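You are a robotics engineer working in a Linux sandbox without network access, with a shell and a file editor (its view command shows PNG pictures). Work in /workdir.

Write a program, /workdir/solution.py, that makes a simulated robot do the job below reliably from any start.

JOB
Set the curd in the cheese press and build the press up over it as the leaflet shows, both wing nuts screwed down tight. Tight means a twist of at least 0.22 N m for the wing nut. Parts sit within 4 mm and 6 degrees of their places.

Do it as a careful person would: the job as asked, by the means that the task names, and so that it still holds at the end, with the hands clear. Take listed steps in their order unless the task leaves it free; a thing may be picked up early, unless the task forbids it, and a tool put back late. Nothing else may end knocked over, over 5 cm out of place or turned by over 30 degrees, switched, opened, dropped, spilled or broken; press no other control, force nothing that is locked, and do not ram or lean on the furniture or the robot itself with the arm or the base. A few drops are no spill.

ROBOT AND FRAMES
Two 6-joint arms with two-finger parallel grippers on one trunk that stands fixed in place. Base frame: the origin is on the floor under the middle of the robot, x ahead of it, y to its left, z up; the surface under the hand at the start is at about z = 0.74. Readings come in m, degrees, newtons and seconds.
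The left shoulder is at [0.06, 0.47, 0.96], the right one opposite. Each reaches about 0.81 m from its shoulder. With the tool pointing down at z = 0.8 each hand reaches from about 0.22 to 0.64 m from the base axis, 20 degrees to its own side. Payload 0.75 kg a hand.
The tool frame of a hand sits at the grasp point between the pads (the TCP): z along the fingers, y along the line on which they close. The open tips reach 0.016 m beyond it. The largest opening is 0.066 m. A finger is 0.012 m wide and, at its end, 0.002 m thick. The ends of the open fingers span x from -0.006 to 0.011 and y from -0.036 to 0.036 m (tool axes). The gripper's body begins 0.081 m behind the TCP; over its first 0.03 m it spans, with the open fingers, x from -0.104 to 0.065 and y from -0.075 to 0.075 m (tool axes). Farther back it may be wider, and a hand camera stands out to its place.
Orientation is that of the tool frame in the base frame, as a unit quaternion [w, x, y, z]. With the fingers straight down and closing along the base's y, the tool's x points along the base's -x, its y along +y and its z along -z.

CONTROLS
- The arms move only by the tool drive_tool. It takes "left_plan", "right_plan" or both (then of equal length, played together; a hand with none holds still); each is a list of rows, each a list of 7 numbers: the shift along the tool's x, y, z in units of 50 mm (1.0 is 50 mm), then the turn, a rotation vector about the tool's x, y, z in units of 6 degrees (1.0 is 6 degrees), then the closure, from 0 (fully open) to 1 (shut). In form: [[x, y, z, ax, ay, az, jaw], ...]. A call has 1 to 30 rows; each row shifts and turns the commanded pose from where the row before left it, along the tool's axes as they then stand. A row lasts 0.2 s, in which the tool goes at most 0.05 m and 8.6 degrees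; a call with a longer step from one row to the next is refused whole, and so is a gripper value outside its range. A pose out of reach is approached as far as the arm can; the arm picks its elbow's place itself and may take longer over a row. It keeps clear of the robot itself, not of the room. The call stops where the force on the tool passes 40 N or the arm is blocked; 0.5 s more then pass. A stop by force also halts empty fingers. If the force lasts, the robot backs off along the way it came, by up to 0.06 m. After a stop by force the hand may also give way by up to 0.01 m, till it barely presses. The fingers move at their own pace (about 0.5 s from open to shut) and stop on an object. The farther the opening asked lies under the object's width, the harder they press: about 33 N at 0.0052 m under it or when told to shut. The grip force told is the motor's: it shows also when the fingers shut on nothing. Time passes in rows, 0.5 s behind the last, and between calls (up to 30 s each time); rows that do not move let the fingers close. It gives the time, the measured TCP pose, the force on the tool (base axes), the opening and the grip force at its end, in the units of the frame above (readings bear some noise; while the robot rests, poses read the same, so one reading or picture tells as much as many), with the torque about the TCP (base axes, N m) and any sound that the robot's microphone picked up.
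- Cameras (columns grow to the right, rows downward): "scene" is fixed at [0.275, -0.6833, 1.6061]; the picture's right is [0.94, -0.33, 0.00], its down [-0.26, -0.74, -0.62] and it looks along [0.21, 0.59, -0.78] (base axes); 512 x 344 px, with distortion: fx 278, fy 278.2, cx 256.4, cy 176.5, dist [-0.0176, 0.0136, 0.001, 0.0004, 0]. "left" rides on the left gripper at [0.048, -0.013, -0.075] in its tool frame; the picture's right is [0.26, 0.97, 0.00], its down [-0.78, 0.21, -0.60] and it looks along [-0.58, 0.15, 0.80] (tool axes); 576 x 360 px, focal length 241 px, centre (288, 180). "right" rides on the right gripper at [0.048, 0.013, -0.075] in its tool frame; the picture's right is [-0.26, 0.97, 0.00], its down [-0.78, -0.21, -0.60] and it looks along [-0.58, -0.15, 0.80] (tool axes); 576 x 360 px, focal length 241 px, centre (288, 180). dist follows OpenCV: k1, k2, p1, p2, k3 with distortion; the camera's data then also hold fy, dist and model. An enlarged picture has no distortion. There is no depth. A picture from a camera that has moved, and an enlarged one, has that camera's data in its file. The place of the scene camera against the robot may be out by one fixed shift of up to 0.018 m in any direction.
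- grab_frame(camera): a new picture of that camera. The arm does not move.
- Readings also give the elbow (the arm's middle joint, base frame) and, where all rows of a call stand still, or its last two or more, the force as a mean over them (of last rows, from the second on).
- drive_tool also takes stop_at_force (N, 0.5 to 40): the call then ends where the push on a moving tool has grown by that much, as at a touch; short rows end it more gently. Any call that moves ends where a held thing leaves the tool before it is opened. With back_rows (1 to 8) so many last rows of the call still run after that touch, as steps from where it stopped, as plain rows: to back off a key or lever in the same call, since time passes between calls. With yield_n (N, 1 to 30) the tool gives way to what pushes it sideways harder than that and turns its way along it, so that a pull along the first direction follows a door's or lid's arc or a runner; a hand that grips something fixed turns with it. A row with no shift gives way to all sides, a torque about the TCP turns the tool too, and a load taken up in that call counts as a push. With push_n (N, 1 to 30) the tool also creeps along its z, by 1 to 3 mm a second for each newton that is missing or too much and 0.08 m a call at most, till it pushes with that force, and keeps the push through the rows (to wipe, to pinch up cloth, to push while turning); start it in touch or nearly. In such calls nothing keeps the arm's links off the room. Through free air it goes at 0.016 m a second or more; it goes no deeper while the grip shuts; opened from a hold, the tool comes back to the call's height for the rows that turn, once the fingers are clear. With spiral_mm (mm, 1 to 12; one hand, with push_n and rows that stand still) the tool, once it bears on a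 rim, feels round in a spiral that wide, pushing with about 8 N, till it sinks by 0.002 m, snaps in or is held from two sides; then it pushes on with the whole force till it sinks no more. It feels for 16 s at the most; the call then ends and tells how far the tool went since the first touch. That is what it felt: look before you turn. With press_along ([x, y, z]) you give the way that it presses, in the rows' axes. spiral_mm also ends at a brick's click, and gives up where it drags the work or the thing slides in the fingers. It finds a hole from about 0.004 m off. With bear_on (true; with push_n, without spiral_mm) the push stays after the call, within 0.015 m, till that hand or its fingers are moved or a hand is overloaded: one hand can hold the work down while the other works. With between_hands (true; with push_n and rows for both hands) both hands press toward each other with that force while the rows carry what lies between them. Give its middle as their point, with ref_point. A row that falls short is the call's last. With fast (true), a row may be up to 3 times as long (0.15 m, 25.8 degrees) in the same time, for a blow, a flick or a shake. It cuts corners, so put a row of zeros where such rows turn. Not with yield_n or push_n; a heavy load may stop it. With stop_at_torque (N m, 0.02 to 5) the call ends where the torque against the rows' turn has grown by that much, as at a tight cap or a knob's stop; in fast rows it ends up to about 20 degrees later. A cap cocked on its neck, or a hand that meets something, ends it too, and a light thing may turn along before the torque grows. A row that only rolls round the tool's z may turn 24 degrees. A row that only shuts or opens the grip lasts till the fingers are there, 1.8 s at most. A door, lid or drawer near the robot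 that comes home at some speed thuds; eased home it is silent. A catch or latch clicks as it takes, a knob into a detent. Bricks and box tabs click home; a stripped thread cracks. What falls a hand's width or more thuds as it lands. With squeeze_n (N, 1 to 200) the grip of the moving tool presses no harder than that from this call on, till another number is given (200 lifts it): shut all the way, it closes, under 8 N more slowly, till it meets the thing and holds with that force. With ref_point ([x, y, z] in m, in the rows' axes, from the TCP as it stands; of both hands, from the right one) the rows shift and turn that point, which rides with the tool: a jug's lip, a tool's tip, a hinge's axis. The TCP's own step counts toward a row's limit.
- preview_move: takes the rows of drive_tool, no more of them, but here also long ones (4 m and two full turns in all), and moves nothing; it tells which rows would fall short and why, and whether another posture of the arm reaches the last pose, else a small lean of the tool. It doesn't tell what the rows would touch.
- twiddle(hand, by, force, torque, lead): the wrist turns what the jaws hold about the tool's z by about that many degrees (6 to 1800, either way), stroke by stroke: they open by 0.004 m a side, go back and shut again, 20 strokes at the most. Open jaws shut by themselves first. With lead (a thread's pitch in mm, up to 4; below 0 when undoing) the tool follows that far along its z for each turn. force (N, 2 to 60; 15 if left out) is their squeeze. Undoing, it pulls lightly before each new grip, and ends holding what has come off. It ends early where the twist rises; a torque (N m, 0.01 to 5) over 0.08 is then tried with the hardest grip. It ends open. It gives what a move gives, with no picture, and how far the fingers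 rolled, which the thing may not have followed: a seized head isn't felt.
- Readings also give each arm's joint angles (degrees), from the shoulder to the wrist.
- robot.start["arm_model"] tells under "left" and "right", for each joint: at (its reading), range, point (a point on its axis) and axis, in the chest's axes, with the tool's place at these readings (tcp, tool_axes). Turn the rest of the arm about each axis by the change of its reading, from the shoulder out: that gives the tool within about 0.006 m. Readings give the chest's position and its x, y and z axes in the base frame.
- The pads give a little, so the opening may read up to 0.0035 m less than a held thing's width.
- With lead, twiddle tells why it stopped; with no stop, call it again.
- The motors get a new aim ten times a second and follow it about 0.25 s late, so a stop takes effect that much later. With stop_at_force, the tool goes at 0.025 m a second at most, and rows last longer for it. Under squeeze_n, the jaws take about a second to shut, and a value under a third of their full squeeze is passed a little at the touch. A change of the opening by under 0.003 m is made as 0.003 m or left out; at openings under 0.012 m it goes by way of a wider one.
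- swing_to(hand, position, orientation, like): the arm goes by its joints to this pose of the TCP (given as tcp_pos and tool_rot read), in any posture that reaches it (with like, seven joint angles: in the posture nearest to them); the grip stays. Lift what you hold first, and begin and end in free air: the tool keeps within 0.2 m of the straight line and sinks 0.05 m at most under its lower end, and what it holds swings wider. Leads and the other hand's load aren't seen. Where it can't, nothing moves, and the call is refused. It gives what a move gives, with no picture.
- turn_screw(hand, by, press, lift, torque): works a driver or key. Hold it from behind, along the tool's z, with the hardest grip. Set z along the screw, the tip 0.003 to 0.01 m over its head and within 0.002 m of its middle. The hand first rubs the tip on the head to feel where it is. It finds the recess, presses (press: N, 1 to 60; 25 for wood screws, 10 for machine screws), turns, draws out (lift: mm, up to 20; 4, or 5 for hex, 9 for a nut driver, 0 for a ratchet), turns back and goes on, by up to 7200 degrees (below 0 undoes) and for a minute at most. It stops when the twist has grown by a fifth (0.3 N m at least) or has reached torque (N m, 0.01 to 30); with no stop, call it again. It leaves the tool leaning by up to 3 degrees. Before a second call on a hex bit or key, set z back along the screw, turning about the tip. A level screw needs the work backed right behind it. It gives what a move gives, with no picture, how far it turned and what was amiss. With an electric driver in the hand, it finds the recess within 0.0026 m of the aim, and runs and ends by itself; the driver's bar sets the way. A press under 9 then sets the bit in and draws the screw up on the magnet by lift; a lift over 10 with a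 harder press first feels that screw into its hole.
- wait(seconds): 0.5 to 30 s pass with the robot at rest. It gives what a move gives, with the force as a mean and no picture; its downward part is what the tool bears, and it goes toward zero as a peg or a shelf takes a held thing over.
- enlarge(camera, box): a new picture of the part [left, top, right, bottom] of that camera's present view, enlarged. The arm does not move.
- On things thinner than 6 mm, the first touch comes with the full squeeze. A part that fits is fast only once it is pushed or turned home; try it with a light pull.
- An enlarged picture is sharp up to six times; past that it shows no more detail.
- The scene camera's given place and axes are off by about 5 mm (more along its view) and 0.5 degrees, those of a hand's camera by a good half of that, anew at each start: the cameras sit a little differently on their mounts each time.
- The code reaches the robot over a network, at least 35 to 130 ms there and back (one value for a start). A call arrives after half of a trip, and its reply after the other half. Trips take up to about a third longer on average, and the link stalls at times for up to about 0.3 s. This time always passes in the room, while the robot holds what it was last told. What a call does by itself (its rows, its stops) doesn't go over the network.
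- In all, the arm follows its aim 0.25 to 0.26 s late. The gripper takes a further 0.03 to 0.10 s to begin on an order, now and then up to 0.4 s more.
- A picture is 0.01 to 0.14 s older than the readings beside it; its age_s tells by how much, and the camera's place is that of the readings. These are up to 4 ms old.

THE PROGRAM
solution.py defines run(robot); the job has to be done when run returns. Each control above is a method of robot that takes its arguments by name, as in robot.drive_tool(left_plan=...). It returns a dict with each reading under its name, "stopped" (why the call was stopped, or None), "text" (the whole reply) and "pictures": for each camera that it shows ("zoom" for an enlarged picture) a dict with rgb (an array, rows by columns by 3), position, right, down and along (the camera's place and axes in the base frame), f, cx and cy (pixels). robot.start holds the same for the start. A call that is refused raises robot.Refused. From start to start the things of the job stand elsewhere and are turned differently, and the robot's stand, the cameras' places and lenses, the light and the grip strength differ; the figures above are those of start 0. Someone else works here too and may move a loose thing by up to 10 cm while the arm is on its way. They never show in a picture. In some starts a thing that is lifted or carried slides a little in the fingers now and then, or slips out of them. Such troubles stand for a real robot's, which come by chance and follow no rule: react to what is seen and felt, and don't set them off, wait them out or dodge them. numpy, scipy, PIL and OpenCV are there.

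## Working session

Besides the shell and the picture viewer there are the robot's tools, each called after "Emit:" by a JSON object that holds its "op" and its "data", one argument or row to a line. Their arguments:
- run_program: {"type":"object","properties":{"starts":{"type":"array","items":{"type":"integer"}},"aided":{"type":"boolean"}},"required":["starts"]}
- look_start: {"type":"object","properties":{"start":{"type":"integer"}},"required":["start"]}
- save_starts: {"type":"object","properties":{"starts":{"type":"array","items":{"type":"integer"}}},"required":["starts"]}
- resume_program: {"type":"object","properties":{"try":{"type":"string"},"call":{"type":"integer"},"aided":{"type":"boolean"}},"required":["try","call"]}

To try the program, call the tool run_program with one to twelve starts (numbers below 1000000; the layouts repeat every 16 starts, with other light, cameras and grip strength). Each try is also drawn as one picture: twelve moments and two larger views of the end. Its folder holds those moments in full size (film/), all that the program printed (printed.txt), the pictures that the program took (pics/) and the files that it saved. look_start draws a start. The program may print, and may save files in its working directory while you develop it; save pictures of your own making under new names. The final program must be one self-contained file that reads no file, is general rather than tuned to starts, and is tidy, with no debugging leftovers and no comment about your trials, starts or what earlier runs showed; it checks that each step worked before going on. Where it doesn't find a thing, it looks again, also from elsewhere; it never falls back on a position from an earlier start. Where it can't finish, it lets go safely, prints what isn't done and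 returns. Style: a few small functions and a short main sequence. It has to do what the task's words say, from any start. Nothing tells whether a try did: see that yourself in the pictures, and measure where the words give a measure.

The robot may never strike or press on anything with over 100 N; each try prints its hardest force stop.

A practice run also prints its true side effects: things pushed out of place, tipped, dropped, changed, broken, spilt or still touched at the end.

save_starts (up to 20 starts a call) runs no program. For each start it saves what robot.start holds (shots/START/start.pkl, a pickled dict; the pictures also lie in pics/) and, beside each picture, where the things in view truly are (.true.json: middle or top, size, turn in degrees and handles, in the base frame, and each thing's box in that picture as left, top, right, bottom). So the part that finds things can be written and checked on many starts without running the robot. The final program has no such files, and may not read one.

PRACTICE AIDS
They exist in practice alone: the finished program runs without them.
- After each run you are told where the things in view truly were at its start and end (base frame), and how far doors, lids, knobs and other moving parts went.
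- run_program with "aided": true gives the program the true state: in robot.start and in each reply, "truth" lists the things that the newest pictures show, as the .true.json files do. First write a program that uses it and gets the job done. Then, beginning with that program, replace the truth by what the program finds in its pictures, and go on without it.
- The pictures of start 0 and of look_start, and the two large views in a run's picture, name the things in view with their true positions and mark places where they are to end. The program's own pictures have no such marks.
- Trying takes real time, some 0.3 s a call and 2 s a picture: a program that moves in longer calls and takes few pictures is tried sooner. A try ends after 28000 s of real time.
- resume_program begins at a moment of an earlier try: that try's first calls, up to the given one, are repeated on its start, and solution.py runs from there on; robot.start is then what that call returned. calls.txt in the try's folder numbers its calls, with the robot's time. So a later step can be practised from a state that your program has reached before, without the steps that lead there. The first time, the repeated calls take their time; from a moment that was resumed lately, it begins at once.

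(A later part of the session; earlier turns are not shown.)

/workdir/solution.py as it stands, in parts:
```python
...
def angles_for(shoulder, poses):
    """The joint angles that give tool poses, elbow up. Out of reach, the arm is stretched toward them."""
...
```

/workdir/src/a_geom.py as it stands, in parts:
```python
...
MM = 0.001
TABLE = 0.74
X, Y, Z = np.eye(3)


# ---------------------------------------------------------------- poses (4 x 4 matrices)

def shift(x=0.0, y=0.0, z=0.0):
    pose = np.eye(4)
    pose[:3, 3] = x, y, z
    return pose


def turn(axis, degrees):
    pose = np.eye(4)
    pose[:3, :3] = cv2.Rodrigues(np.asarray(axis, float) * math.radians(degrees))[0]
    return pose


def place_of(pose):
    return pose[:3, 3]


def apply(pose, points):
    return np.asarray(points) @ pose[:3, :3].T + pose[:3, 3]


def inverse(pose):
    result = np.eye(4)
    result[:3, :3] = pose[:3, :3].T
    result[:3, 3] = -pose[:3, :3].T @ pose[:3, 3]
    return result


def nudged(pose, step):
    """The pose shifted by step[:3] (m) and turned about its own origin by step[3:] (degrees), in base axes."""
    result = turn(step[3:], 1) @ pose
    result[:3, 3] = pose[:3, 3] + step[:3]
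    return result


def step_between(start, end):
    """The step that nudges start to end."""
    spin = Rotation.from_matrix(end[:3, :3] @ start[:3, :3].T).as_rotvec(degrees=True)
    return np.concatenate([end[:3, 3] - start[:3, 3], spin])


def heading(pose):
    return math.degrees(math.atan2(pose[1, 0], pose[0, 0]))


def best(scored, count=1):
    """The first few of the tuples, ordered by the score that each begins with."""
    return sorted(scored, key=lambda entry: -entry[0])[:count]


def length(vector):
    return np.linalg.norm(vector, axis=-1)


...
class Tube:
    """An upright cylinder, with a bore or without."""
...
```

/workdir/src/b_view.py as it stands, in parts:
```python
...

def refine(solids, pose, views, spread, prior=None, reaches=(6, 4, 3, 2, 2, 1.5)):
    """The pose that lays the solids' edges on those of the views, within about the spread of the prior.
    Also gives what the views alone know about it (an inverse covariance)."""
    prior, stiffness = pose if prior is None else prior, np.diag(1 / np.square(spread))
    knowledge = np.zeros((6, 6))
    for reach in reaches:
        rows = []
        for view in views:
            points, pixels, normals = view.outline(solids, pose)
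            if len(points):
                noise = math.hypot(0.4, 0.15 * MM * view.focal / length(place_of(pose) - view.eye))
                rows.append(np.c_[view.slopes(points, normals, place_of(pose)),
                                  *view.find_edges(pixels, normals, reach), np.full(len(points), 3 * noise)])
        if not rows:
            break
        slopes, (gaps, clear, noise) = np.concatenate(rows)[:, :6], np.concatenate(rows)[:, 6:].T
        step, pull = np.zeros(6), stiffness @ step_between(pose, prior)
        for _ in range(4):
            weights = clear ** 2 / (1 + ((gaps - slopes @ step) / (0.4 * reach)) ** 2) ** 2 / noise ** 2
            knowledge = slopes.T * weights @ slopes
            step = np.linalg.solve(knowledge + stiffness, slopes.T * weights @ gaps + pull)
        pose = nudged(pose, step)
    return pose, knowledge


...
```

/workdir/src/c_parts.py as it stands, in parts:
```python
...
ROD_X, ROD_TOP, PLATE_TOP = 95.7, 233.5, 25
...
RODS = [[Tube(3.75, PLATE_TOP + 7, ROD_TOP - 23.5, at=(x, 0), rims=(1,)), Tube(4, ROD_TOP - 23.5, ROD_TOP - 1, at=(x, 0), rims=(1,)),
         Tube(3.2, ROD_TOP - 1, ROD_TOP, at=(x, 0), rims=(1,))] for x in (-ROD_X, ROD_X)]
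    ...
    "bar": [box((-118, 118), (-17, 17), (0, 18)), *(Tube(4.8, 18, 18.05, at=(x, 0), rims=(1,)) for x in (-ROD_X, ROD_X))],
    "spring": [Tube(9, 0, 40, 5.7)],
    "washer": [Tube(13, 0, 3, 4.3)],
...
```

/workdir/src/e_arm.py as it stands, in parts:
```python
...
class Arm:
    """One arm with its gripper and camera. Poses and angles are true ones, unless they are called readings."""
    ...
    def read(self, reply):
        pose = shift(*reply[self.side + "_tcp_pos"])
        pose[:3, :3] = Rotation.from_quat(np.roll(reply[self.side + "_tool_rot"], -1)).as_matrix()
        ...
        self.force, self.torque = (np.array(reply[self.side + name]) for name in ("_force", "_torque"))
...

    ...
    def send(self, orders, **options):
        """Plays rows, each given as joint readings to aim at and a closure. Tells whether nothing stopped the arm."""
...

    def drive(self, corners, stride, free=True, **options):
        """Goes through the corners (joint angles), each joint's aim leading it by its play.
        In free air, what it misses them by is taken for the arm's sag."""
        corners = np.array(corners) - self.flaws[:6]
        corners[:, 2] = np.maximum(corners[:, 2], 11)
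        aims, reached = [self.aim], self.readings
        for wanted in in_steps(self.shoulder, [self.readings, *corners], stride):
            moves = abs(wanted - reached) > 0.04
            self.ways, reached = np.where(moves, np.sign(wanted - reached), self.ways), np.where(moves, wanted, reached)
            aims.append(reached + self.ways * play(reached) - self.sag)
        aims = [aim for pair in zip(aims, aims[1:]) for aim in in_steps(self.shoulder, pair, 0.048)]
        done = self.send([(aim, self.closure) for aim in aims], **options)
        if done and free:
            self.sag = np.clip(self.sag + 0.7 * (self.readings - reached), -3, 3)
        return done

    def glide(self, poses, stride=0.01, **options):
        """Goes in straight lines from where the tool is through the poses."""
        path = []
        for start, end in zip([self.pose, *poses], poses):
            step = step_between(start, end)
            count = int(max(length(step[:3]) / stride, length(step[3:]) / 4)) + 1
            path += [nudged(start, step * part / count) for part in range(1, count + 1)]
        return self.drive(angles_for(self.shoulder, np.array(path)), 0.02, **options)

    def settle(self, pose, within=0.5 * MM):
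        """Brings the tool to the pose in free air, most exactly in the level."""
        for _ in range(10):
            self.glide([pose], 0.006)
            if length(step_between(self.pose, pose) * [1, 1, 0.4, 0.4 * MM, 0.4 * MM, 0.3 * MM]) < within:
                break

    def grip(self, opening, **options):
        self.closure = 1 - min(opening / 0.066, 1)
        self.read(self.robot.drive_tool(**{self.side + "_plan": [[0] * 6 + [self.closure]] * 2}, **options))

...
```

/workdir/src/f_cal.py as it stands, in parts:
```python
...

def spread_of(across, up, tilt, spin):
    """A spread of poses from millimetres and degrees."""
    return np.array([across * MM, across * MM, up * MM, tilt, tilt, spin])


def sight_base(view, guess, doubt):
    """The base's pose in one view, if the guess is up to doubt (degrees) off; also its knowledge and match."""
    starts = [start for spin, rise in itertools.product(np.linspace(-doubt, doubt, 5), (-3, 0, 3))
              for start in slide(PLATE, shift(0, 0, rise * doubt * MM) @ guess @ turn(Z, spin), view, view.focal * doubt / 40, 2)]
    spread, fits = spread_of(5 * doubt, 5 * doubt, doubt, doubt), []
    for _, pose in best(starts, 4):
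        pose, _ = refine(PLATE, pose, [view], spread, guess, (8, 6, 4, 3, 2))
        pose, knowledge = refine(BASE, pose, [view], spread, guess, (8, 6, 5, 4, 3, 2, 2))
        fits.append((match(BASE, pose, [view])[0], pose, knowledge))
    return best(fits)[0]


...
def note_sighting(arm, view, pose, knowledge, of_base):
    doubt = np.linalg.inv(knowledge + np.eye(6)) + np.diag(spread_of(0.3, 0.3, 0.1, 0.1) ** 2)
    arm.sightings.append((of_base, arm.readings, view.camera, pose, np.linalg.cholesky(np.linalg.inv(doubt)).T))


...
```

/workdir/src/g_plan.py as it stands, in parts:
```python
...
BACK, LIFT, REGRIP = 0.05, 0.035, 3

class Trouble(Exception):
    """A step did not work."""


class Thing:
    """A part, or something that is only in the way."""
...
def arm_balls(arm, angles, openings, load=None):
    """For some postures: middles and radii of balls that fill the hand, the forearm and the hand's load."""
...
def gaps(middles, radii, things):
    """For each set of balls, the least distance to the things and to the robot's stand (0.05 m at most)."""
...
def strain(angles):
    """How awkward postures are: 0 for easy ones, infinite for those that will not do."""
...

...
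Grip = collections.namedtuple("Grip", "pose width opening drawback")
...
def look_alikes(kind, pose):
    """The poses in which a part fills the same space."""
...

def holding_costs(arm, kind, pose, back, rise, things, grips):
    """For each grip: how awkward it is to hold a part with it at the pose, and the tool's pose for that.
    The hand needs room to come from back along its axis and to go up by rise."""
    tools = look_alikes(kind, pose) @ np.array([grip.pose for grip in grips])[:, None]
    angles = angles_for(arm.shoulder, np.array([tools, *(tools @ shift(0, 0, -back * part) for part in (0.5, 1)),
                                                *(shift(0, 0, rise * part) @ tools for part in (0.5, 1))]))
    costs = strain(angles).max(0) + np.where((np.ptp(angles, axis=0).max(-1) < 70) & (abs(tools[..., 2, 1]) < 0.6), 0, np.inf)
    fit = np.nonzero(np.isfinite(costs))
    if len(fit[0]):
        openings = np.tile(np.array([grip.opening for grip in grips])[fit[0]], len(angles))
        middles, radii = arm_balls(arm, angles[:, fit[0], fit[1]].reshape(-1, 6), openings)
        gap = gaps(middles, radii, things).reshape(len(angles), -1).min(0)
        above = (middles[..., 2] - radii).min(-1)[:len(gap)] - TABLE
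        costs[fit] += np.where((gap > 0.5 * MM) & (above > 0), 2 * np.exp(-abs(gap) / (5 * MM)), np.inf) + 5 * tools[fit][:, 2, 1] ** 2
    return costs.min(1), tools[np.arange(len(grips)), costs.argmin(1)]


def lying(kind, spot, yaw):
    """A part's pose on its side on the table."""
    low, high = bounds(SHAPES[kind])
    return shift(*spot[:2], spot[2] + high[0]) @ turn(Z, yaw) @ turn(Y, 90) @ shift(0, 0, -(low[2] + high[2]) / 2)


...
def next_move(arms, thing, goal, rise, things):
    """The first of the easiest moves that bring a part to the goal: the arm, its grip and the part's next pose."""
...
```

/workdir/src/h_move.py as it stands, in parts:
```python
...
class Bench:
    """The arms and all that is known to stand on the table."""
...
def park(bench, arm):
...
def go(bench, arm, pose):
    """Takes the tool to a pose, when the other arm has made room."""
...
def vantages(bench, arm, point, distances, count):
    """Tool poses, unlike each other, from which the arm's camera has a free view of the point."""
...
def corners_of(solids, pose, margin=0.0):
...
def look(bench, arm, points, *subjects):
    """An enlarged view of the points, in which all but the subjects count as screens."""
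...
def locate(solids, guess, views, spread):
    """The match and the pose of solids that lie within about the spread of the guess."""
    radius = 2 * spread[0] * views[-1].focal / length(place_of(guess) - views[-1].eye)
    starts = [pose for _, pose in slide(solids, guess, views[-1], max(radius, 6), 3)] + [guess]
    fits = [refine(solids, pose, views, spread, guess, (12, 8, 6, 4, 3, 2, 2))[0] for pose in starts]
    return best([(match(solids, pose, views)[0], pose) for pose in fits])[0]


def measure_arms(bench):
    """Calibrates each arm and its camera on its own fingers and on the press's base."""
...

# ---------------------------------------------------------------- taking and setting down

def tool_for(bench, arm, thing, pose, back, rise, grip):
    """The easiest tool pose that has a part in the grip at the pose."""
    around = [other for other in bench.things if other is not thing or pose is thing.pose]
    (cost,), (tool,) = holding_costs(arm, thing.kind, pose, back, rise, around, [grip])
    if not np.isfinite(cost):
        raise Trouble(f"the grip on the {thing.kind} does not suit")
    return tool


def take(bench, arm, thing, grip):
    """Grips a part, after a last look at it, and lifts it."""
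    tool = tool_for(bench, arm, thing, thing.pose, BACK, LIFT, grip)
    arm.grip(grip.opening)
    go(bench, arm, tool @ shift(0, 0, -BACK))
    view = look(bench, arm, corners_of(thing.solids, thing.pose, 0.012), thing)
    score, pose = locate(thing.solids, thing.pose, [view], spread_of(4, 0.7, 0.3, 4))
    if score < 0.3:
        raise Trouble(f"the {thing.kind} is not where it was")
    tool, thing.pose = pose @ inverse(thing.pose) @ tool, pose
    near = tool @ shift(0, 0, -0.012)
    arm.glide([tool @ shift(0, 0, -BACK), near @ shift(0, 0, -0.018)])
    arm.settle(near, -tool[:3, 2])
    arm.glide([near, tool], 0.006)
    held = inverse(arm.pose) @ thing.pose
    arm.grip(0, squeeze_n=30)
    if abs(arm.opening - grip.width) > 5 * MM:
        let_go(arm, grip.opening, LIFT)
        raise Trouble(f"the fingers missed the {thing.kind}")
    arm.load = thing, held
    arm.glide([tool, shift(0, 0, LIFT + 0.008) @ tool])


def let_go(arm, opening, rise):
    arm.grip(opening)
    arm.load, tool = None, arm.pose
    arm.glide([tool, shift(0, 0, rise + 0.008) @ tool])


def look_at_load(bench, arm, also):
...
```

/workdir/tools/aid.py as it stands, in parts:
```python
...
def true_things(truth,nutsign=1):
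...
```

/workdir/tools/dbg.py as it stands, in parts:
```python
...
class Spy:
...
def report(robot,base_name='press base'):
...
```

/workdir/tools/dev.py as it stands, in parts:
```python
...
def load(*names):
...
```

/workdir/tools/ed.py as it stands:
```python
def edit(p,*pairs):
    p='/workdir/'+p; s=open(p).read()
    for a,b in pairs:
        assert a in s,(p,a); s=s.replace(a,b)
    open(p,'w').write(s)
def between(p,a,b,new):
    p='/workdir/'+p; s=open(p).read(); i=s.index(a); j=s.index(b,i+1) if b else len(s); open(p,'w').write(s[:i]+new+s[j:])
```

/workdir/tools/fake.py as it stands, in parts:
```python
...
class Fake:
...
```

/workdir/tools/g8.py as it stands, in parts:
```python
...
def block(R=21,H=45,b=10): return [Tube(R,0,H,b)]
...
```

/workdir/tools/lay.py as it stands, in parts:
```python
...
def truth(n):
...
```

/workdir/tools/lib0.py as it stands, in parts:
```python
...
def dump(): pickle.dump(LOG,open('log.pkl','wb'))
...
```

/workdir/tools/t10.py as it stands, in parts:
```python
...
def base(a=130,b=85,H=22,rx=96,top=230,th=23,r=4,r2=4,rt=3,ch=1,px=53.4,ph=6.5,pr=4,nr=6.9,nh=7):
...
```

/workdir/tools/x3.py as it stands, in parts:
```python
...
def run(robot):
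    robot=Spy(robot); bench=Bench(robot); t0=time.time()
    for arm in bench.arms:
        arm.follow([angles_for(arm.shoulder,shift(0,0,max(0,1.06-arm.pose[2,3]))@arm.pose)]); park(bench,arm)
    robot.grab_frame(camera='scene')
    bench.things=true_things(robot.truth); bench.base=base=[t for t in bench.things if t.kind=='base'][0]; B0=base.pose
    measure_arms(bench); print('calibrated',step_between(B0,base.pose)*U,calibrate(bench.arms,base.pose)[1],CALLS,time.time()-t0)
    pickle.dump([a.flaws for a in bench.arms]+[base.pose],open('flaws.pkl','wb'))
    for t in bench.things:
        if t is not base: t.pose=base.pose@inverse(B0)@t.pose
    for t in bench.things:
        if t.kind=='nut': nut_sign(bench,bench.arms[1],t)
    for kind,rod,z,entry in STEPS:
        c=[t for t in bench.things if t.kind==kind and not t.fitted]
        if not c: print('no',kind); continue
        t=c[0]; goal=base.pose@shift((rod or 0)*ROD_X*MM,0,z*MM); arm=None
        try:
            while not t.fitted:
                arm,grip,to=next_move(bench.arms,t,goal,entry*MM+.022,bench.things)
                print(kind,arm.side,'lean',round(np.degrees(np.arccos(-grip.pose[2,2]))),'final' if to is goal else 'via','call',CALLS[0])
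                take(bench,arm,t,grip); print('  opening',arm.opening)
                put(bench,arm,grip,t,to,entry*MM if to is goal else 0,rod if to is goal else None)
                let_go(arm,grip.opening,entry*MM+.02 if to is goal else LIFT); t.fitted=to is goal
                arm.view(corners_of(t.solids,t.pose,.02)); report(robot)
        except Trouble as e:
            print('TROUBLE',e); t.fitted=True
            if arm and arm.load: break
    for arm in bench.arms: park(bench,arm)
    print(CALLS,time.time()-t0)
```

View /workdir/pics/m.png

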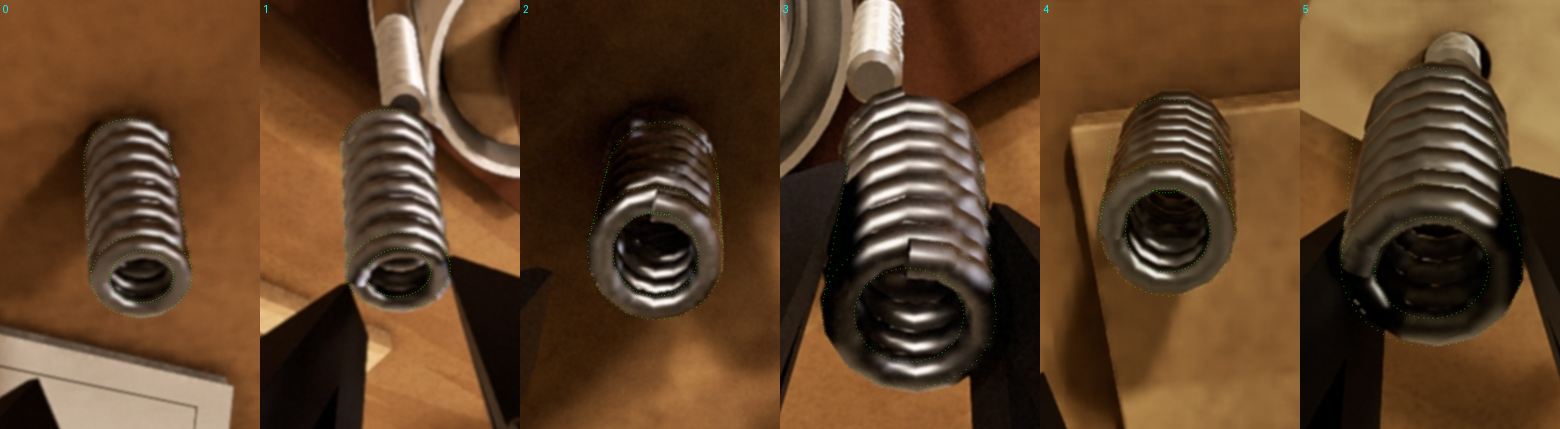

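```bash
cd /workdir/tools; python3 - <<'E'
from ed import *
edit('src/c_parts.py',('[Tube(9, 0, 40, 5.7)]','[Tube(8.8, 2, 38, 5.5)]'))
edit('src/a_geom.py',('''X, Y, Z = np.eye(3)
''','''X, Y, Z = np.eye(3)


class Trouble(Exception):
    """A step did not work."""
'''),('''def best(scored''','''def tilt(pose):
    """The angle between the pose's z axis and the upright."""
    return math.degrees(math.acos(np.clip(pose[2, 2], -1, 1)))


def best(scored'''))
edit('src/g_plan.py',('''class Trouble(Exception):
    """A step did not work."""


''',''))
edit('src/b_view.py',('np.diag(1 / np.square(spread))','np.linalg.inv(spread @ spread.T)'),
('''def refine(solids''','''def spread_of(across, up, lean, spin):
    """A spread of poses (its columns are independent, likely steps), from millimetres and degrees."""
    return np.diag([across * MM, across * MM, up * MM, lean, lean, spin])


def refine(solids'''))
between('src/f_cal.py','def spread_of','def sight_base','')
edit('src/f_cal.py',('np.diag(spread_of(0.3, 0.3, 0.1, 0.1) ** 2)','spread_of(0.3, 0.3, 0.1, 0.1) ** 2'))
edit('src/e_arm.py',
('''    def drive(self, corners, stride, free=True, **options):
        """Goes through the corners (joint angles), each joint's aim leading it by its play.
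        In free air, what it misses them by is taken for the arm's sag."""
''','''    def drive(self, corners, stride, learn=0.7, **options):
        """Goes through the corners (joint angles), each joint's aim leading it by its play.
        Of what it misses them by, it takes a share for the arm's sag; in touch with things that share is to be 0."""
'''),
('''        if done and free:
            self.sag = np.clip(self.sag + 0.7 * (self.readings - reached), -3, 3)''','''        if done:
            self.sag = np.clip(self.sag + learn * (self.readings - reached), -3, 3)'''),
('''        return self.drive(angles_for(self.shoulder, np.array(path)), 0.02, **options)
''','''        corners = angles_for(self.shoulder, np.array(path))
        if abs(np.diff(corners, axis=0, prepend=[self.angles])).max() > 40:
            raise Trouble(f"the {self.side} wrist would have to flip")
        return self.drive(corners, 0.02, **options)
'''))
between('src/e_arm.py','    def settle','    def grip','''    def settle(self, pose, within=0.7 * MM):
        """Brings the tool to the pose in free air, most exactly in the level."""
        for learn in (0.8, 0.6, 0.4, 0.4, 0.3, 0.3, 0.3, 0.3):
            self.glide([pose], 0.006, learn=learn)
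            if length(step_between(self.pose, pose) * [1, 1, 0.4, 0.4 * MM, 0.4 * MM, 0.3 * MM]) < within:
                break

    def feel_down(self, force, spiral):
        """Presses the load down and feels round in a spiral (mm) until it sinks."""
        self.send([(self.aim, self.closure)] * 2, push_n=force, spiral_mm=spiral, press_along=(-self.pose[2, :3]).tolist())
        self.aim = self.readings - self.sag

''')
between('src/g_plan.py','def holding_costs','def lying','''def tool_costs(arm, tools, openings, back, rise, things):
    """How awkward tool poses are, if the hand needs room to come from back along its axis and to go up by rise."""
    angles = angles_for(arm.shoulder, np.array([tools, *(tools @ shift(0, 0, -back * part) for part in (0.5, 1)),
                                                *(shift(0, 0, rise * part) @ tools for part in (0.5, 1))]))
    costs = strain(angles).max(0) + np.where((np.ptp(angles, axis=0).max(-1) < 70) & (abs(tools[..., 2, 1]) < 0.6), 0, np.inf)
    fit = np.isfinite(costs)
    if fit.any():
        middles, radii = arm_balls(arm, angles[:, fit].reshape(-1, 6), np.tile(np.broadcast_to(openings, fit.shape)[fit], len(angles)))
        gap = gaps(middles, radii, things).reshape(len(angles), -1).min(0)
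        above = (middles[..., 2] - radii).min(-1)[:len(gap)] - TABLE
        costs[fit] += np.where((gap > 0.5 * MM) & (above > 0), 2 * np.exp(-abs(gap) / (5 * MM)), np.inf) + 5 * tools[fit][:, 2, 1] ** 2
    return costs


def holding_costs(arm, kind, pose, back, rise, things, grips):
    """For each grip: how awkward it is to hold a part with it at the pose, and the tool's pose for that."""
    tools = look_alikes(kind, pose) @ np.array([grip.pose for grip in grips])[:, None]
    costs = tool_costs(arm, tools, [[grip.opening] for grip in grips], back, rise, things)
    return costs.min(1), tools[np.arange(len(grips)), costs.argmin(1)]


''')
edit('src/h_move.py',('radius = 2 * spread[0] *','radius = 2 * length(spread[:3]).max() *'))
between('src/h_move.py','# ---------------------------------------------------------------- taking',None,'''# ---------------------------------------------------------------- taking and setting down

def tool_for(bench, arm, thing, pose, back, rise, grip):
    """The easiest tool pose that has a part in the grip at the pose."""
    around = [other for other in bench.things if other is not thing or pose is thing.pose]
    (cost,), (tool,) = holding_costs(arm, thing.kind, pose, back, rise, around, [grip])
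    if not np.isfinite(cost):
        raise Trouble(f"the grip on the {thing.kind} does not suit")
    return tool


def take(bench, arm, thing, grip):
    """Grips a part, after a last look at it, and lifts it."""
    tool = tool_for(bench, arm, thing, thing.pose, BACK, LIFT, grip)
    arm.grip(grip.opening)
    go(bench, arm, tool @ shift(0, 0, -BACK))
    for back in (0.02, 0.012):
        view = look(bench, arm, corners_of(thing.solids, thing.pose, 0.012), thing)
        score, pose = locate(thing.solids, thing.pose, [view], spread_of(4, 1, 0.5, 4))
        if score < 0.35:
            raise Trouble(f"the {thing.kind} is not where it was")
        if thing.kind not in ("bar", "nut"):
            pose = pose @ turn(Z, -step_between(np.eye(4), inverse(thing.pose) @ pose)[5])
        tool, thing.pose = pose @ inverse(thing.pose) @ tool, pose
        arm.settle(tool @ shift(0, 0, -back), 1.5 * MM)
    arm.glide([tool], 0.006, learn=0)
    off = step_between(np.eye(4), inverse(tool) @ arm.pose) * [1, 0, 1, 0, 1, 0]
    arm.grip(0, squeeze_n=200)
    if abs(arm.opening - grip.width + 1.5 * MM) > 3.5 * MM:
        let_go(arm, grip.opening, LIFT)
        raise Trouble(f"the fingers missed the {thing.kind}")
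    arm.load = thing, inverse(grip.pose @ nudged(np.eye(4), off))
    arm.glide([shift(0, 0, LIFT + 0.005) @ tool])


def let_go(arm, opening, rise):
    tool = arm.pose
    arm.grip(opening)
    arm.load = None
    arm.glide([shift(0, 0, rise) @ tool])


def look_at_load(bench, arm, also=()):
    """Measures how the part lies in the hand, in a view that also shows the given points."""
    thing, held = arm.load
    guess, axes = arm.pose @ held, arm.pose[:3, :3]
    view = look(bench, arm, np.array([*corners_of(thing.solids, guess, 0.005), *also]), thing)
    shifts, spins = axes * [1.5, 0.5, 1.5] * MM, axes * [1, 5, 1]
    swings = np.cross(np.radians(spins.T), place_of(guess) - apply(arm.pose, 0.012 * Z)).T
    score, thing.pose = locate(thing.solids, guess, [view], np.block([[shifts, swings], [0 * spins, spins]]))
    arm.load = thing, inverse(arm.pose) @ thing.pose
    return view
''')
E
cat > /workdir/src/i_fit.py <<'E'


# ---------------------------------------------------------------- building the press

# A part's place on the base (mm): along the rods' line, the height of its foot, and the height at which it meets its guide.
Step = collections.namedtuple("Step", "kind x foot entry guide")
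STEPS = [Step("dish", 0, 26, 35, "base"), Step("hoop", 0, 30, 35, "dish"), Step("follower", 0, 78, 105, "hoop"),
         Step("block", 0, 92, 110, "follower"), Step("bar", 0, 137, ROD_TOP, "base"),
         *(Step("spring", x, 155, ROD_TOP, "base") for x in (ROD_X, -ROD_X)), Step("bar", 0, 195, ROD_TOP, "base"),
         *(Step("washer", x, 213, ROD_TOP, "base") for x in (ROD_X, -ROD_X)),
         *(Step("nut", x, 223, ROD_TOP, "base") for x in (ROD_X, -ROD_X))]
HOVER, DEEP_ENOUGH = 0.024, 0.03


def guide_of(bench, step):
    return next(thing for thing in bench.things if thing.kind == step.guide)


def at_height(bench, step, height):
    """The part's pose on its way to its place, with its foot at the height (mm)."""
    spot = apply(guide_of(bench, step).pose, step.x * MM * X)
    return shift(*spot[:2], TABLE + height * MM) @ turn(Z, heading(bench.base.pose))


def sight_guide(bench, arm, step, mouth):
    """Looks at the load and its guide. Gives the correction that brings the mouth to where this hand sees it."""
    guide, thing = guide_of(bench, step), arm.load[0]
    view = look_at_load(bench, arm, corners_of(RODS[step.x > 0][1:], guide.pose, 0.005) if step.x else corners_of(guide.solids, guide.pose))
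    view.screens = [screen for screen in view.screens if screen[0] is not guide.solids] + [(thing.solids, thing.pose, 1 * MM)]
    solids = RODS[step.x > 0] if step.x else guide.solids
    score, pose = locate(solids, guide.pose, [view], spread_of(1.2, 0.7, 0.01, 0.01 if step.x else 0.2))
    return pose @ inverse(guide.pose) @ mouth if score > 0.35 else mouth


def insert(bench, arm, grip, step):
    """Brings the load over its guide and a little way in. Gives the part's pose at the mouth."""
    thing, held = arm.load
    mouth = tool_for(bench, arm, thing, at_height(bench, step, step.entry), 0, HOVER, grip._replace(pose=inverse(held))) @ held
    aside = 0.03 * (thing.kind == "bar")
    go(bench, arm, shift(0, 0, HOVER) @ mouth @ shift(0, aside, 0) @ inverse(held))
    mouth = sight_guide(bench, arm, step, mouth)
    if aside or thing.kind == "hoop":
        arm.glide([shift(0, 0, HOVER) @ mouth @ inverse(arm.load[1])])
    depth = min(7, step.entry - step.foot) * MM
    for attempt in range(6):
        arm.settle(shift(0, 0, 4 * MM) @ ERROR(attempt) @ mouth @ inverse(arm.load[1]))
        arm.glide([shift(0, 0, -depth) @ ERROR(attempt) @ mouth @ inverse(arm.load[1])], 0.003, learn=0)
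        look_at_load(bench, arm)
        miss = step_between(shift(0, 0, -depth) @ mouth, thing.pose); print('  entered', miss * U, arm.force, 'call', CALLS[0])
        if miss[2] < 0.5 * depth and tilt(thing.pose) < 4:
            return mouth
        arm.feel_down(4, 3); print('  FELT', arm.reply['text'][:600])
        look_at_load(bench, arm)
        miss = step_between(shift(0, 0, -depth) @ mouth, thing.pose); print('  felt', miss * U, arm.force, 'call', CALLS[0])
        if miss[2] < 0.5 * depth and tilt(thing.pose) < 4:
            return mouth
        arm.glide([shift(0, 0, 0.012) @ mouth @ inverse(arm.load[1])])
        mouth = sight_guide(bench, arm, step, mouth)
    raise Trouble(f"the {thing.kind} did not go in")


def seat(bench, arm, grip, step, mouth):
    """Lowers the load along its guide as far as it goes freely and the hand has room, and lets it go."""
    thing = arm.load[0]
    others = [other for other in bench.things if other is not thing]
    travel_down = (step.entry - step.foot) * MM
    for depth in np.linspace(0, travel_down, int(travel_down / 0.015) + 2)[1:]:
        part = shift(0, 0, -depth) @ mouth
        if place_of(part)[2] > place_of(thing.pose)[2]:
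            continue
        tool = part @ inverse(arm.load[1])
        if depth > DEEP_ENOUGH and not np.isfinite(tool_costs(arm, tool[None], grip.opening, 0, 0, others)[0]):
            print('  no room'); break
        arm.glide([tool], 0.004, learn=0)
        look_at_load(bench, arm)
        miss = step_between(part, thing.pose); print('  lowered', round(depth * 1e3), miss * U, arm.force)
        if miss[2] > 5 * MM or tilt(thing.pose) > 3:
            break
    rise = place_of(mouth)[2] - place_of(thing.pose)[2] + HOVER
    thing.pose = shift(0, 0, -travel_down) @ mouth
    let_go(arm, grip.opening, rise)


def set_down(bench, arm, grip, pose):
    """Puts the load on the table."""
    thing, held = arm.load
    pose = tool_for(bench, arm, thing, pose, 0, LIFT, grip._replace(pose=inverse(held))) @ held
    go(bench, arm, shift(0, 0, LIFT) @ pose @ inverse(held))
    look_at_load(bench, arm)
    arm.settle(shift(0, 0, 6 * MM) @ pose @ inverse(arm.load[1]), 1.5 * MM)
    arm.glide([pose @ inverse(arm.load[1])], 0.003, learn=0); print('  set', step_between(pose, arm.pose @ arm.load[1]) * U, arm.force)
    thing.pose = pose
    let_go(arm, grip.opening, LIFT)


def fit_part(bench, step):
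    thing = next(thing for thing in bench.things if thing.kind == step.kind and not thing.fitted)
    release = max(step.foot, step.entry - DEEP_ENOUGH / MM)
    goal = at_height(bench, step, release)
    while True:
        arm, grip, pose = next_move(bench.arms, thing, goal, (step.entry - release) * MM + HOVER, bench.things)
        print(step.kind, arm.side, 'lean', round(180 - tilt(grip.pose)), (place_of(grip.pose) * 1e3).round(), 'final' if pose is goal else 'via', 'call', CALLS[0])
        take(bench, arm, thing, grip); print('  opening', arm.opening)
        if pose is goal:
            break
        set_down(bench, arm, grip, pose)
    checkpoint(bench, 'held', grip=tuple(grip), step=STEPS.index(step))
    finish(bench, arm, grip, step)


def finish(bench, arm, grip, step):
    thing = arm.load[0]
    seat(bench, arm, grip, step, insert(bench, arm, grip, step))
    thing.fitted = True
    view = look(bench, arm, corners_of(thing.solids, thing.pose, 0.01), thing)
    score, pose = locate(thing.solids, thing.pose, [view], spread_of(1.5, 1, 1, 1))
    if score > 0.35:
        thing.pose = shift(*(place_of(pose) - place_of(thing.pose)) * [1, 1, 0]) @ thing.pose
E
cat >> /workdir/tools/dbg.py <<'E'
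def checkpoint(bench,tag,**extra):
    arms=[{k:v for k,v in a.__dict__.items() if k not in('robot','reply','load')}|dict(load=a.load and (bench.things.index(a.load[0]),a.load[1])) for a in bench.arms]
    pickle.dump(dict(call=CALLS[0],arms=arms,things=[{k:v for k,v in t.__dict__.items() if k!='solids'} for t in bench.things],extra=extra),open('ck%04d_%s%s.pkl'%(CALLS[0],tag,extra.get('step','')),'wb'))
def restore(robot):
    import base64; c=pickle.loads(base64.b64decode(CHECKPOINT)); bench=Bench(robot); CALLS[0]=c['call']
    for d in c['things']: t=Thing(d['kind'],d['pose']); t.__dict__.update(d); bench.things.append(t)
    bench.base=next(t for t in bench.things if t.kind=='base')
    for a,d in zip(bench.arms,c['arms']): a.__dict__.update(d); a.load=d['load'] and (bench.things[d['load'][0]],d['load'][1])
    return bench,c['extra']
E
cat > /workdir/tools/build.py <<'E'
import glob,sys,base64
args=[a for a in sys.argv[1:] if not a.endswith('.pkl')]; cks=[a for a in sys.argv[1:] if a.endswith('.pkl')]
src=''.join(open(f).read() for f in sorted(glob.glob('/workdir/src/*.py')))
for f in args: src+='\n\n'+open(f).read()
if args: src+='\nCHECKPOINT=%r\n'%(base64.b64encode(open(cks[0],'rb').read()) if cks else None)
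open('/workdir/solution.py','w').write(src); compile(src,'solution.py','exec'); print(len(src.splitlines()),'lines')
E
cat > /workdir/tools/x7.py <<'E'
def ERROR(attempt): return np.eye(4)
def nut_sign(bench,arm,t):
    go(bench,arm,vantages(bench,arm,place_of(t.pose),(.16,.2),1)[0])
    v=look(bench,arm,corners_of(t.solids,t.pose,.02),t); c=shift(0,0,.0103)
    t.pose=best([locate(t.solids,t.pose@c@turn(X,a)@inverse(c),[v],spread_of(4,1,1,5)) for a in(0,90,180,270)])[0][1]
def begin(robot):
    bench=Bench(robot)
    for arm in bench.arms:
        arm.drive([angles_for(arm.shoulder,shift(0,0,max(0,1.06-arm.pose[2,3]))@arm.pose)],.03); park(bench,arm)
    robot.grab_frame(camera='scene')
    bench.things=true_things(robot.truth); bench.base=base=[t for t in bench.things if t.kind=='base'][0]; B0=base.pose
    measure_arms(bench); print('calibrated',step_between(B0,base.pose)*U,CALLS)
    for t in bench.things:
        if t is not base: t.pose=base.pose@inverse(B0)@t.pose
    for t in bench.things:
        if t.kind=='nut': nut_sign(bench,bench.arms[1],t)
    return bench
def run(robot):
    robot=Spy(robot); t0=time.time(); first=0
    if CHECKPOINT:
        bench,extra=restore(robot); first=extra['step']
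        if 'grip' in extra: finish(bench,next(a for a in bench.arms if a.load),Grip(*extra['grip']),STEPS[first]); report(robot); first+=1
    else: bench=begin(robot)
    try:
        for k in range(first,len(STEPS)):
            checkpoint(bench,'step',step=k); fit_part(bench,STEPS[k]); report(robot)
        checkpoint(bench,'step',step=12)
        for arm in bench.arms: park(bench,arm)
    except Trouble as e: print('TROUBLE',e)
    report(robot); print(CALLS,time.time()-t0)
E
cd /workdir; python3 tools/build.py tools/aid.py tools/dbg.py tools/x7.py
cat > tools/t7.py <<'E'
from fake import *
load(); exec(open('aid.py').read())
U=np.array([1e3,1e3,1e3,1,1,1]); CALLS=[0]; ERROR=lambda a:np.eye(4); checkpoint=lambda *a,**k:None
class V: screens=[]
Arm.view=lambda s,p=None:V(); locate=lambda solids,guess,*a,**k:(1,guess)
_p=print; _take=take
def take(bench,arm,t,grip):
    global line
    line+='%s%d '%(arm.side[0].upper(),round(180-tilt(grip.pose))); og=arm.grip
    def gr(o,**k): robot.width=grip.width-.001 if o==0 else None; og(o,**k)
    arm.grip=gr; _take(bench,arm,t,grip); del arm.grip
for n in map(int,sys.argv[1:]):
    robot=Fake(n,globals()); bench=Bench(robot); t0=time.time(); line=f'{n}: '; print=lambda *a,**k:None
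    play=lambda a:np.zeros(6)
    for arm in bench.arms:
        arm.drive([angles_for(arm.shoulder,shift(0,0,max(0,1.06-arm.pose[2,3]))@arm.pose)],.03); park(bench,arm)
    bench.things=true_things(truth(n)); bench.base=base=[t for t in bench.things if t.kind=='base'][0]
    for step in STEPS:
        c=[t for t in bench.things if t.kind==step.kind and not t.fitted]
        if not c: continue
        line+=step.kind+':'; robot.width=None
        try: fit_part(bench,step)
        except Trouble as e:
            line+='X(%s) '%str(e)[-12:]; c[0].fitted=True; c[0].pose=at_height(bench,step,step.foot)
            for arm in bench.arms: arm.load=None; arm.__dict__.pop('grip',None)
    _p(line,robot.calls,robot.rows,round(time.time()-t0),flush=True)
E
cd tools; (OMP_NUM_THREADS=1 python3 t7.py 3 13 &  OMP_NUM_THREADS=1 python3 t7.py 5 6; wait)
```

```text
1108 lines
5: dish:L0 hoop:L0 follower:L10 block:L10 bar:R30 spring:R10 spring:R50 bar:R20 washer:R0 washer:R50 nut:R90 R40 nut:R50  201 1223 18
3: dish:L0 hoop:L0 follower:L0 block:L0 bar:R20 spring:R20 spring:L0 bar:R20 washer:R0 washer:R40 nut:R90 R40 nut:R90 R50  213 1251 18
13: dish:L0 hoop:L20 follower:L10 block:L10 bar:R10 spring:L20 spring:R20 bar:R10 washer:R30 washer:R0 nut:L50  178 1048 11
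6: dish:L0 hoop:L10 follower:L10 block:L20 bar:R20 spring:R0 bar:R20 washer:R0 washer:R40 nut:R40 nut:R90 R40  182 1087 13
```

Emit:
{"op": "run_program", "data": {
  "starts": [3,5,13],
  "aided": true
}}

```text
start 3: the program ran to its end; ended at 309 s after 165 calls; force stops 0; side effects: none; picture: runs/019_start3/film.png
truly, at the start (base frame, m): press base middle [0.393, 0.031, 0.857], turned -93.0 degrees; whey dish middle [0.28, 0.263, 0.752], turned -91.0 degrees; curd hoop middle [0.58, 0.236, 0.777], turned 161.0 degrees; round follower middle [0.522, 0.427, 0.756], turned 103.0 degrees; pusher block middle [0.325, 0.443, 0.762], turned 125.0 degrees; cross bar middle [0.269, -0.268, 0.749], turned -86.0 degrees; coil spring middle [0.579, -0.141, 0.76], turned -81.0 degrees; coil spring middle [0.232, 0.04, 0.76], turned 133.0 degrees; cross bar middle [0.351, -0.269, 0.749], turned -96.0 degrees; brass washer middle [0.487, -0.249, 0.757], turned -90.0 degrees; brass washer middle [0.487, -0.304, 0.757], turned -90.0 degrees; wing nut middle [0.529, -0.194, 0.748], turned 144.0 degrees; wing nut middle [0.568, -0.353, 0.748], turned 42.0 degrees; press parts board middle [0.463, -0.228, 0.751], turned -90.0 degrees; leaflet middle [0.73, -0.301, 0.873], turned -88.0 degrees
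truly, at the end (base frame, m): press base middle [0.393, 0.031, 0.857], turned -93.0 degrees; whey dish middle [0.394, 0.03, 0.778], turned 42.0 degrees; curd hoop middle [0.393, 0.031, 0.807], turned 104.0 degrees; round follower middle [0.394, 0.03, 0.834], turned 57.0 degrees; pusher block middle [0.367, 0.37, 0.762], turned 123.0 degrees; cross bar middle [0.269, -0.268, 0.749], turned -86.0 degrees; coil spring middle [0.579, -0.141, 0.76], turned -81.0 degrees; coil spring middle [0.232, 0.04, 0.76], turned 133.0 degrees; cross bar middle [0.351, -0.269, 0.749], turned -96.0 degrees; brass washer middle [0.487, -0.249, 0.757], turned -90.0 degrees; brass washer middle [0.487, -0.304, 0.757], turned -90.0 degrees; wing nut middle [0.529, -0.194, 0.748], turned 144.0 degrees; wing nut middle [0.568, -0.353, 0.748], turned 42.0 degrees; press parts board middle [0.463, -0.228, 0.751], turned -90.0 degrees
red 9 [ 0.26 -0.57  2.38  1.65 -0.98 -0.15] [-7.4 11.6  4. ]
  o15 dish match 0.73 step [-0.62 -0.63 -0.52 -0.07  0.8   0.  ]
  TRUTH base [0.393, 0.031, 0.857] -93.0 0 [('dish', [1.0, 1.0, 26.0], 0)]
hoop left lean 0 [ 4. 47. 72.] final call 96
  o16 hoop match 0.86 step [-0.52  0.4   0.78 -0.01 -0.08  0.  ]
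  o17 hoop match 0.83 step [ 0.69 -0.46  0.5  -0.09 -0.25  0.01]
  opening 0.0027
  o18 hoop match 0.73 step [ 1.25 -0.03 -1.2   0.42 -0.69  0.19]
  o19 dish match 0.84 step [ 0.85  0.69  0.22 -0.    0.    0.  ]
  o20 hoop match 0.71 step [-0.08  0.1  -0.09  0.06  0.05 -0.01]
  entered [-0.86  1.31  1.59  0.11  0.01 -0.14] [-5.5  5.1 -3.3] call 121
  o21 hoop match 0.69 step [ 0.   -0.06 -0.02 -0.04  0.01  0.01]
  lowered 5 [-1.49  0.41  1.18  0.01  0.18 -0.03] [-7.7  8.  -3.1]
  o22 hoop match 0.84 step [-0.72  0.16  1.15 -0.41 -0.08 -0.  ]
  TRUTH base [0.393, 0.031, 0.857] -93.0 0 [('dish', [1.0, 1.0, 26.0], 0), ('hoop', [0.0, -0.0, 30.0], 0)]
follower left lean 0 [ 4.  0. 32.] final call 127
  o23 follower match 0.83 step [ 0.11  0.49  0.67  0.15 -0.3  -0.  ]
  o24 follower match 0.82 step [-0.01  0.14  0.14  0.   -0.2  -0.03]
  opening 0.0187
  o25 follower match 0.73 step [-0.41  0.24  1.13 -0.12  0.27  0.  ]
  o26 hoop match 0.86 step [-0.02  0.43  0.11 -0.   -0.    0.  ]
  o27 follower match 0.76 step [ 0.1  -0.07 -0.03 -0.13 -0.12 -0.  ]
  entered [ 1.39 -0.65  1.28 -0.4  -0.24  0.13] [ 1.6 -2.3  2.8] call 145
  o28 follower match 0.64 step [-0.21  0.25  0.06  0.41  0.34  0.  ]
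  lowered 14 [ 0.92 -0.57  1.23  0.05  0.2   0.13] [ 0.9 -0.7  2.4]
  o29 follower match 0.64 step [ 0.02 -0.03  0.05 -0.07 -0.08  0.  ]
  lowered 27 [ 1.13 -0.6   2.01 -0.21 -0.05  0.13] [ 2.1 -1.8  3.9]
  o30 follower match 0.73 step [ 2.22 -1.64 -0.86 -0.31 -0.76  0.  ]
  TRUTH base [0.393, 0.031, 0.857] -93.0 0 [('dish', [1.0, 1.0, 26.0], 0), ('hoop', [0.0, -0.0, 30.0], 0), ('follower', [1.0, 1.0, 78.0], 0)]
block left lean 0 [ 4.  0. 42.] final call 153
  o31 block match 0.65 step [-1.11  0.17  1.63 -0.11 -0.11 -0.  ]
  o32 block match 0.87 step [-0.52  0.19  1.32  0.06 -0.15  0.03]
  opening 0.0421
  STOPPED call 164 drive_tool stopped in row 6 (left hand): the held thing left the tool; the commanded pose is now the measured one
  SOUND call 164 ['heard: thud']
TROUBLE the left arm found no clear way
  TRUTH base [0.393, 0.031, 0.857] -93.0 0 [('dish', [1.0, 1.0, 26.0], 0), ('hoop', [0.0, -0.0, 30.0], 0), ('follower', [1.0, 1.0, 78.0], 0)]
[165] 286.466290473938

start 5: the program ran to its end; ended at 250 s after 90 calls; force stops 0; side effects: none; picture: runs/019_start5/film.png
truly, at the start (base frame, m): press base middle [0.424, 0.018, 0.857], turned -88.0 degrees; whey dish middle [0.303, 0.245, 0.752], turned -90.0 degrees; curd hoop middle [0.554, 0.229, 0.777], turned -97.0 degrees; round follower middle [0.508, 0.378, 0.756], turned 179.0 degrees; pusher block middle [0.303, 0.407, 0.762], turned -141.0 degrees; cross bar middle [0.249, -0.256, 0.749], turned 110.0 degrees; coil spring middle [0.24, 0.002, 0.76], turned 114.0 degrees; coil spring middle [0.551, -0.268, 0.76], turned 60.0 degrees; cross bar middle [0.353, -0.301, 0.749], turned -88.0 degrees; brass washer middle [0.49, -0.305, 0.757], turned -90.0 degrees; brass washer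 middle [0.49, -0.36, 0.757], turned -90.0 degrees; wing nut middle [0.512, -0.189, 0.756], turned -140.0 degrees; wing nut middle [0.549, -0.407, 0.748], turned -112.0 degrees; press parts board middle [0.465, -0.285, 0.751], turned -90.0 degrees; leaflet middle [0.711, -0.237, 0.873], turned -82.0 degrees
truly, at the end (base frame, m): press base middle [0.424, 0.018, 0.857], turned -88.0 degrees; whey dish middle [0.305, 0.241, 0.752], turned -92.0 degrees; curd hoop middle [0.554, 0.229, 0.777], turned -97.0 degrees; round follower middle [0.508, 0.378, 0.756], turned 179.0 degrees; pusher block middle [0.303, 0.407, 0.762], turned -141.0 degrees; cross bar middle [0.249, -0.256, 0.749], turned 110.0 degrees; coil spring middle [0.24, 0.002, 0.76], turned 114.0 degrees; cross bar middle [0.353, -0.301, 0.749], turned -88.0 degrees; brass washer middle [0.49, -0.305, 0.757], turned -90.0 degrees; brass washer middle [0.49, -0.36, 0.757], turned -90.0 degrees; wing nut middle [0.512, -0.189, 0.756], turned -140.0 degrees; wing nut middle [0.549, -0.407, 0.748], turned -112.0 degrees; press parts board middle [0.465, -0.285, 0.751], turned -90.0 degrees
calibrated [0.35 2.86 0.   0.   0.   0.55] [74]
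  o1 nut match 0.60 step [-0.48 -1.67  0.44  0.12 -0.27 -1.43]
  o2 nut match 0.19 step [ 3.5  -7.02  0.02 -0.02 -0.    1.04]
  o3 nut match 0.13 step [ 0.56  1.76  0.1   0.13 -0.01 -1.14]
  o4 nut match 0.16 step [ 4.47  5.11  0.19  0.01  0.05 -3.6 ]
  o5 nut match 0.67 step [-1.22 -1.46  0.3   0.06  0.12  0.08]
  o6 nut match 0.20 step [ 4.96  3.9   0.06 -0.36  0.14  1.15]
  o7 nut match 0.15 step [-0.32  4.95  0.01 -0.01 -0.02  0.46]
  o8 nut match 0.18 step [ 2.63  6.79  0.03 -0.   -0.02 -3.5 ]
dish left lean 0 [ 4. 68. 24.] final call 78
  o9 dish match 0.74 step [ 0.44  0.84  1.53 -0.32  0.09  0.01]
  o10 dish match 0.71 step [ 0.46  0.25 -2.28  0.39 -0.29  0.06]
  opening 0.002
  STOPPED call 89 drive_tool stopped in row 5 (left hand): the held thing left the tool; the commanded pose is now the measured one
TROUBLE the left arm found no clear way
  TRUTH base [0.424, 0.018, 0.857] -88.0 0 []
[90] 208.7177610397339

start 13: the program ran to its end; ended at 226 s after 77 calls; force stops 0; side effects: none; picture: runs/019_start13/film.png
truly, at the start (base frame, m): press base middle [0.382, -0.022, 0.857], turned 92.0 degrees; whey dish middle [0.314, 0.249, 0.752], turned -97.0 degrees; curd hoop middle [0.643, 0.228, 0.777], turned 32.0 degrees; round follower middle [0.645, 0.44, 0.756], turned -75.0 degrees; pusher block middle [0.329, 0.476, 0.762], turned -19.0 degrees; cross bar middle [0.329, -0.331, 0.749], turned -79.0 degrees; coil spring middle [0.511, 0.032, 0.76], turned 87.0 degrees; coil spring middle [0.445, -0.331, 0.757], turned -43.0 degrees; cross bar middle [0.409, -0.3, 0.749], turned -92.0 degrees; brass washer middle [0.54, -0.305, 0.757], turned -90.0 degrees; brass washer middle [0.54, -0.36, 0.757], turned -90.0 degrees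; wing nut middle [0.573, 0.04, 0.748], turned -146.0 degrees; press parts board middle [0.515, -0.285, 0.751], turned -90.0 degrees
truly, at the end (base frame, m): press base middle [0.382, -0.022, 0.857], turned 92.0 degrees; whey dish middle [0.411, 0.258, 0.752], turned -96.0 degrees; curd hoop middle [0.643, 0.228, 0.777], turned 32.0 degrees; round follower middle [0.645, 0.44, 0.756], turned -75.0 degrees; pusher block middle [0.329, 0.476, 0.762], turned -19.0 degrees; cross bar middle [0.329, -0.331, 0.749], turned -79.0 degrees; coil spring middle [0.511, 0.032, 0.76], turned 87.0 degrees; coil spring middle [0.445, -0.331, 0.757], turned -43.0 degrees; cross bar middle [0.409, -0.3, 0.749], turned -92.0 degrees; brass washer middle [0.54, -0.305, 0.757], turned -90.0 degrees; brass washer middle [0.54, -0.36, 0.757], turned -90.0 degrees; wing nut middle [0.573, 0.04, 0.748], turned -146.0 degrees; wing nut middle [0.485, -0.402, 0.751], turned 120.0 degrees; press parts board middle [0.515, -0.285, 0.751], turned -90.0 degrees
calibrated [3.19 2.55 0.   0.   0.   0.17] [69]
  o1 nut match 0.68 step [1.44 0.06 0.37 0.44 0.1  0.12]
  o2 nut match 0.19 step [ 5.87  0.41  0.1   0.04 -0.04 -2.69]
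  o3 nut match 0.12 step [2.33 3.97 0.12 0.02 0.05 2.28]
  o4 nut match 0.19 step [ 8.1   2.44  0.19 -0.1   0.05  2.37]
dish left lean 0 [ 4. 68. 24.] final call 72
  o5 dish match 0.04 step [ 6.29  4.07 -0.11  0.05 -0.04 -0.  ]
TROUBLE the dish is not where it was
  TRUTH base [0.382, -0.022, 0.857] 92.0 0 []
[77] 186.88978672027588
```

```bash
cd /workdir/tools
python3 - <<'E'
from ed import *
edit('src/e_arm.py',('''                self.aim = self.readings
                return False''','''                self.aim = self.readings
                if self.load and "left the tool" in self.reply["stopped"]:
                    kind, self.load = self.load[0].kind, None
                    raise Trouble(f"the {kind} slipped out of the fingers")
                return False'''))
between('tools/x7.py','def run',None,'''def aided_recover(robot,bench):
    for arm in bench.arms:
        if arm.load: return False
        arm.grip(.04); arm.glide([shift(0,0,.04)@arm.pose]); park(bench,arm)
    robot.grab_frame(camera='scene'); T=true_things(robot.truth); B=[t for t in T if t.kind=='base'][0].pose
    loose=[t for t in T if t.kind not in('base','board','leaflet') and t.pose[2,3]<.762]
    for t in loose: t.pose=bench.base.pose@inverse(B)@t.pose
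    old=[t for t in bench.things if not t.fitted and t.kind not in('base','board','leaflet')]
    for t in loose:
        if not any(o.kind==t.kind and length(place_of(o.pose)-place_of(t.pose))<.012 for o in old):
            gone=[o for o in old if o.kind==t.kind and not any(u.kind==o.kind and length(place_of(o.pose)-place_of(u.pose))<.012 for u in loose)]
            if gone: bench.things.remove(gone[0]); old.remove(gone[0])
            bench.things.append(t); print('  refound',t.kind,place_of(t.pose),tilt(t.pose))
            if t.kind=='nut': nut_sign(bench,bench.arms[1],t)
    return True
def run(robot):
    robot=Spy(robot); t0=time.time(); k=0; left=5
    if CHECKPOINT:
        bench,extra=restore(robot); k=extra['step']
        if 'grip' in extra: finish(bench,next(a for a in bench.arms if a.load),Grip(*extra['grip']),STEPS[k]); report(robot); k+=1
    else: bench=begin(robot); aided_recover(robot,bench)
    while k<len(STEPS) and left:
        try:
            checkpoint(bench,'step',step=k); fit_part(bench,STEPS[k]); report(robot); k+=1
        except Trouble as e:
            print('TROUBLE',e); left-=1
            if not aided_recover(robot,bench): break
    checkpoint(bench,'step',step=k)
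    for arm in bench.arms: park(bench,arm)
    report(robot); print(CALLS,time.time()-t0); print('.\\n'*2000)
''')
E
cd /workdir; python3 tools/build.py tools/aid.py tools/dbg.py tools/x7.py
```

```text
1128 lines
```

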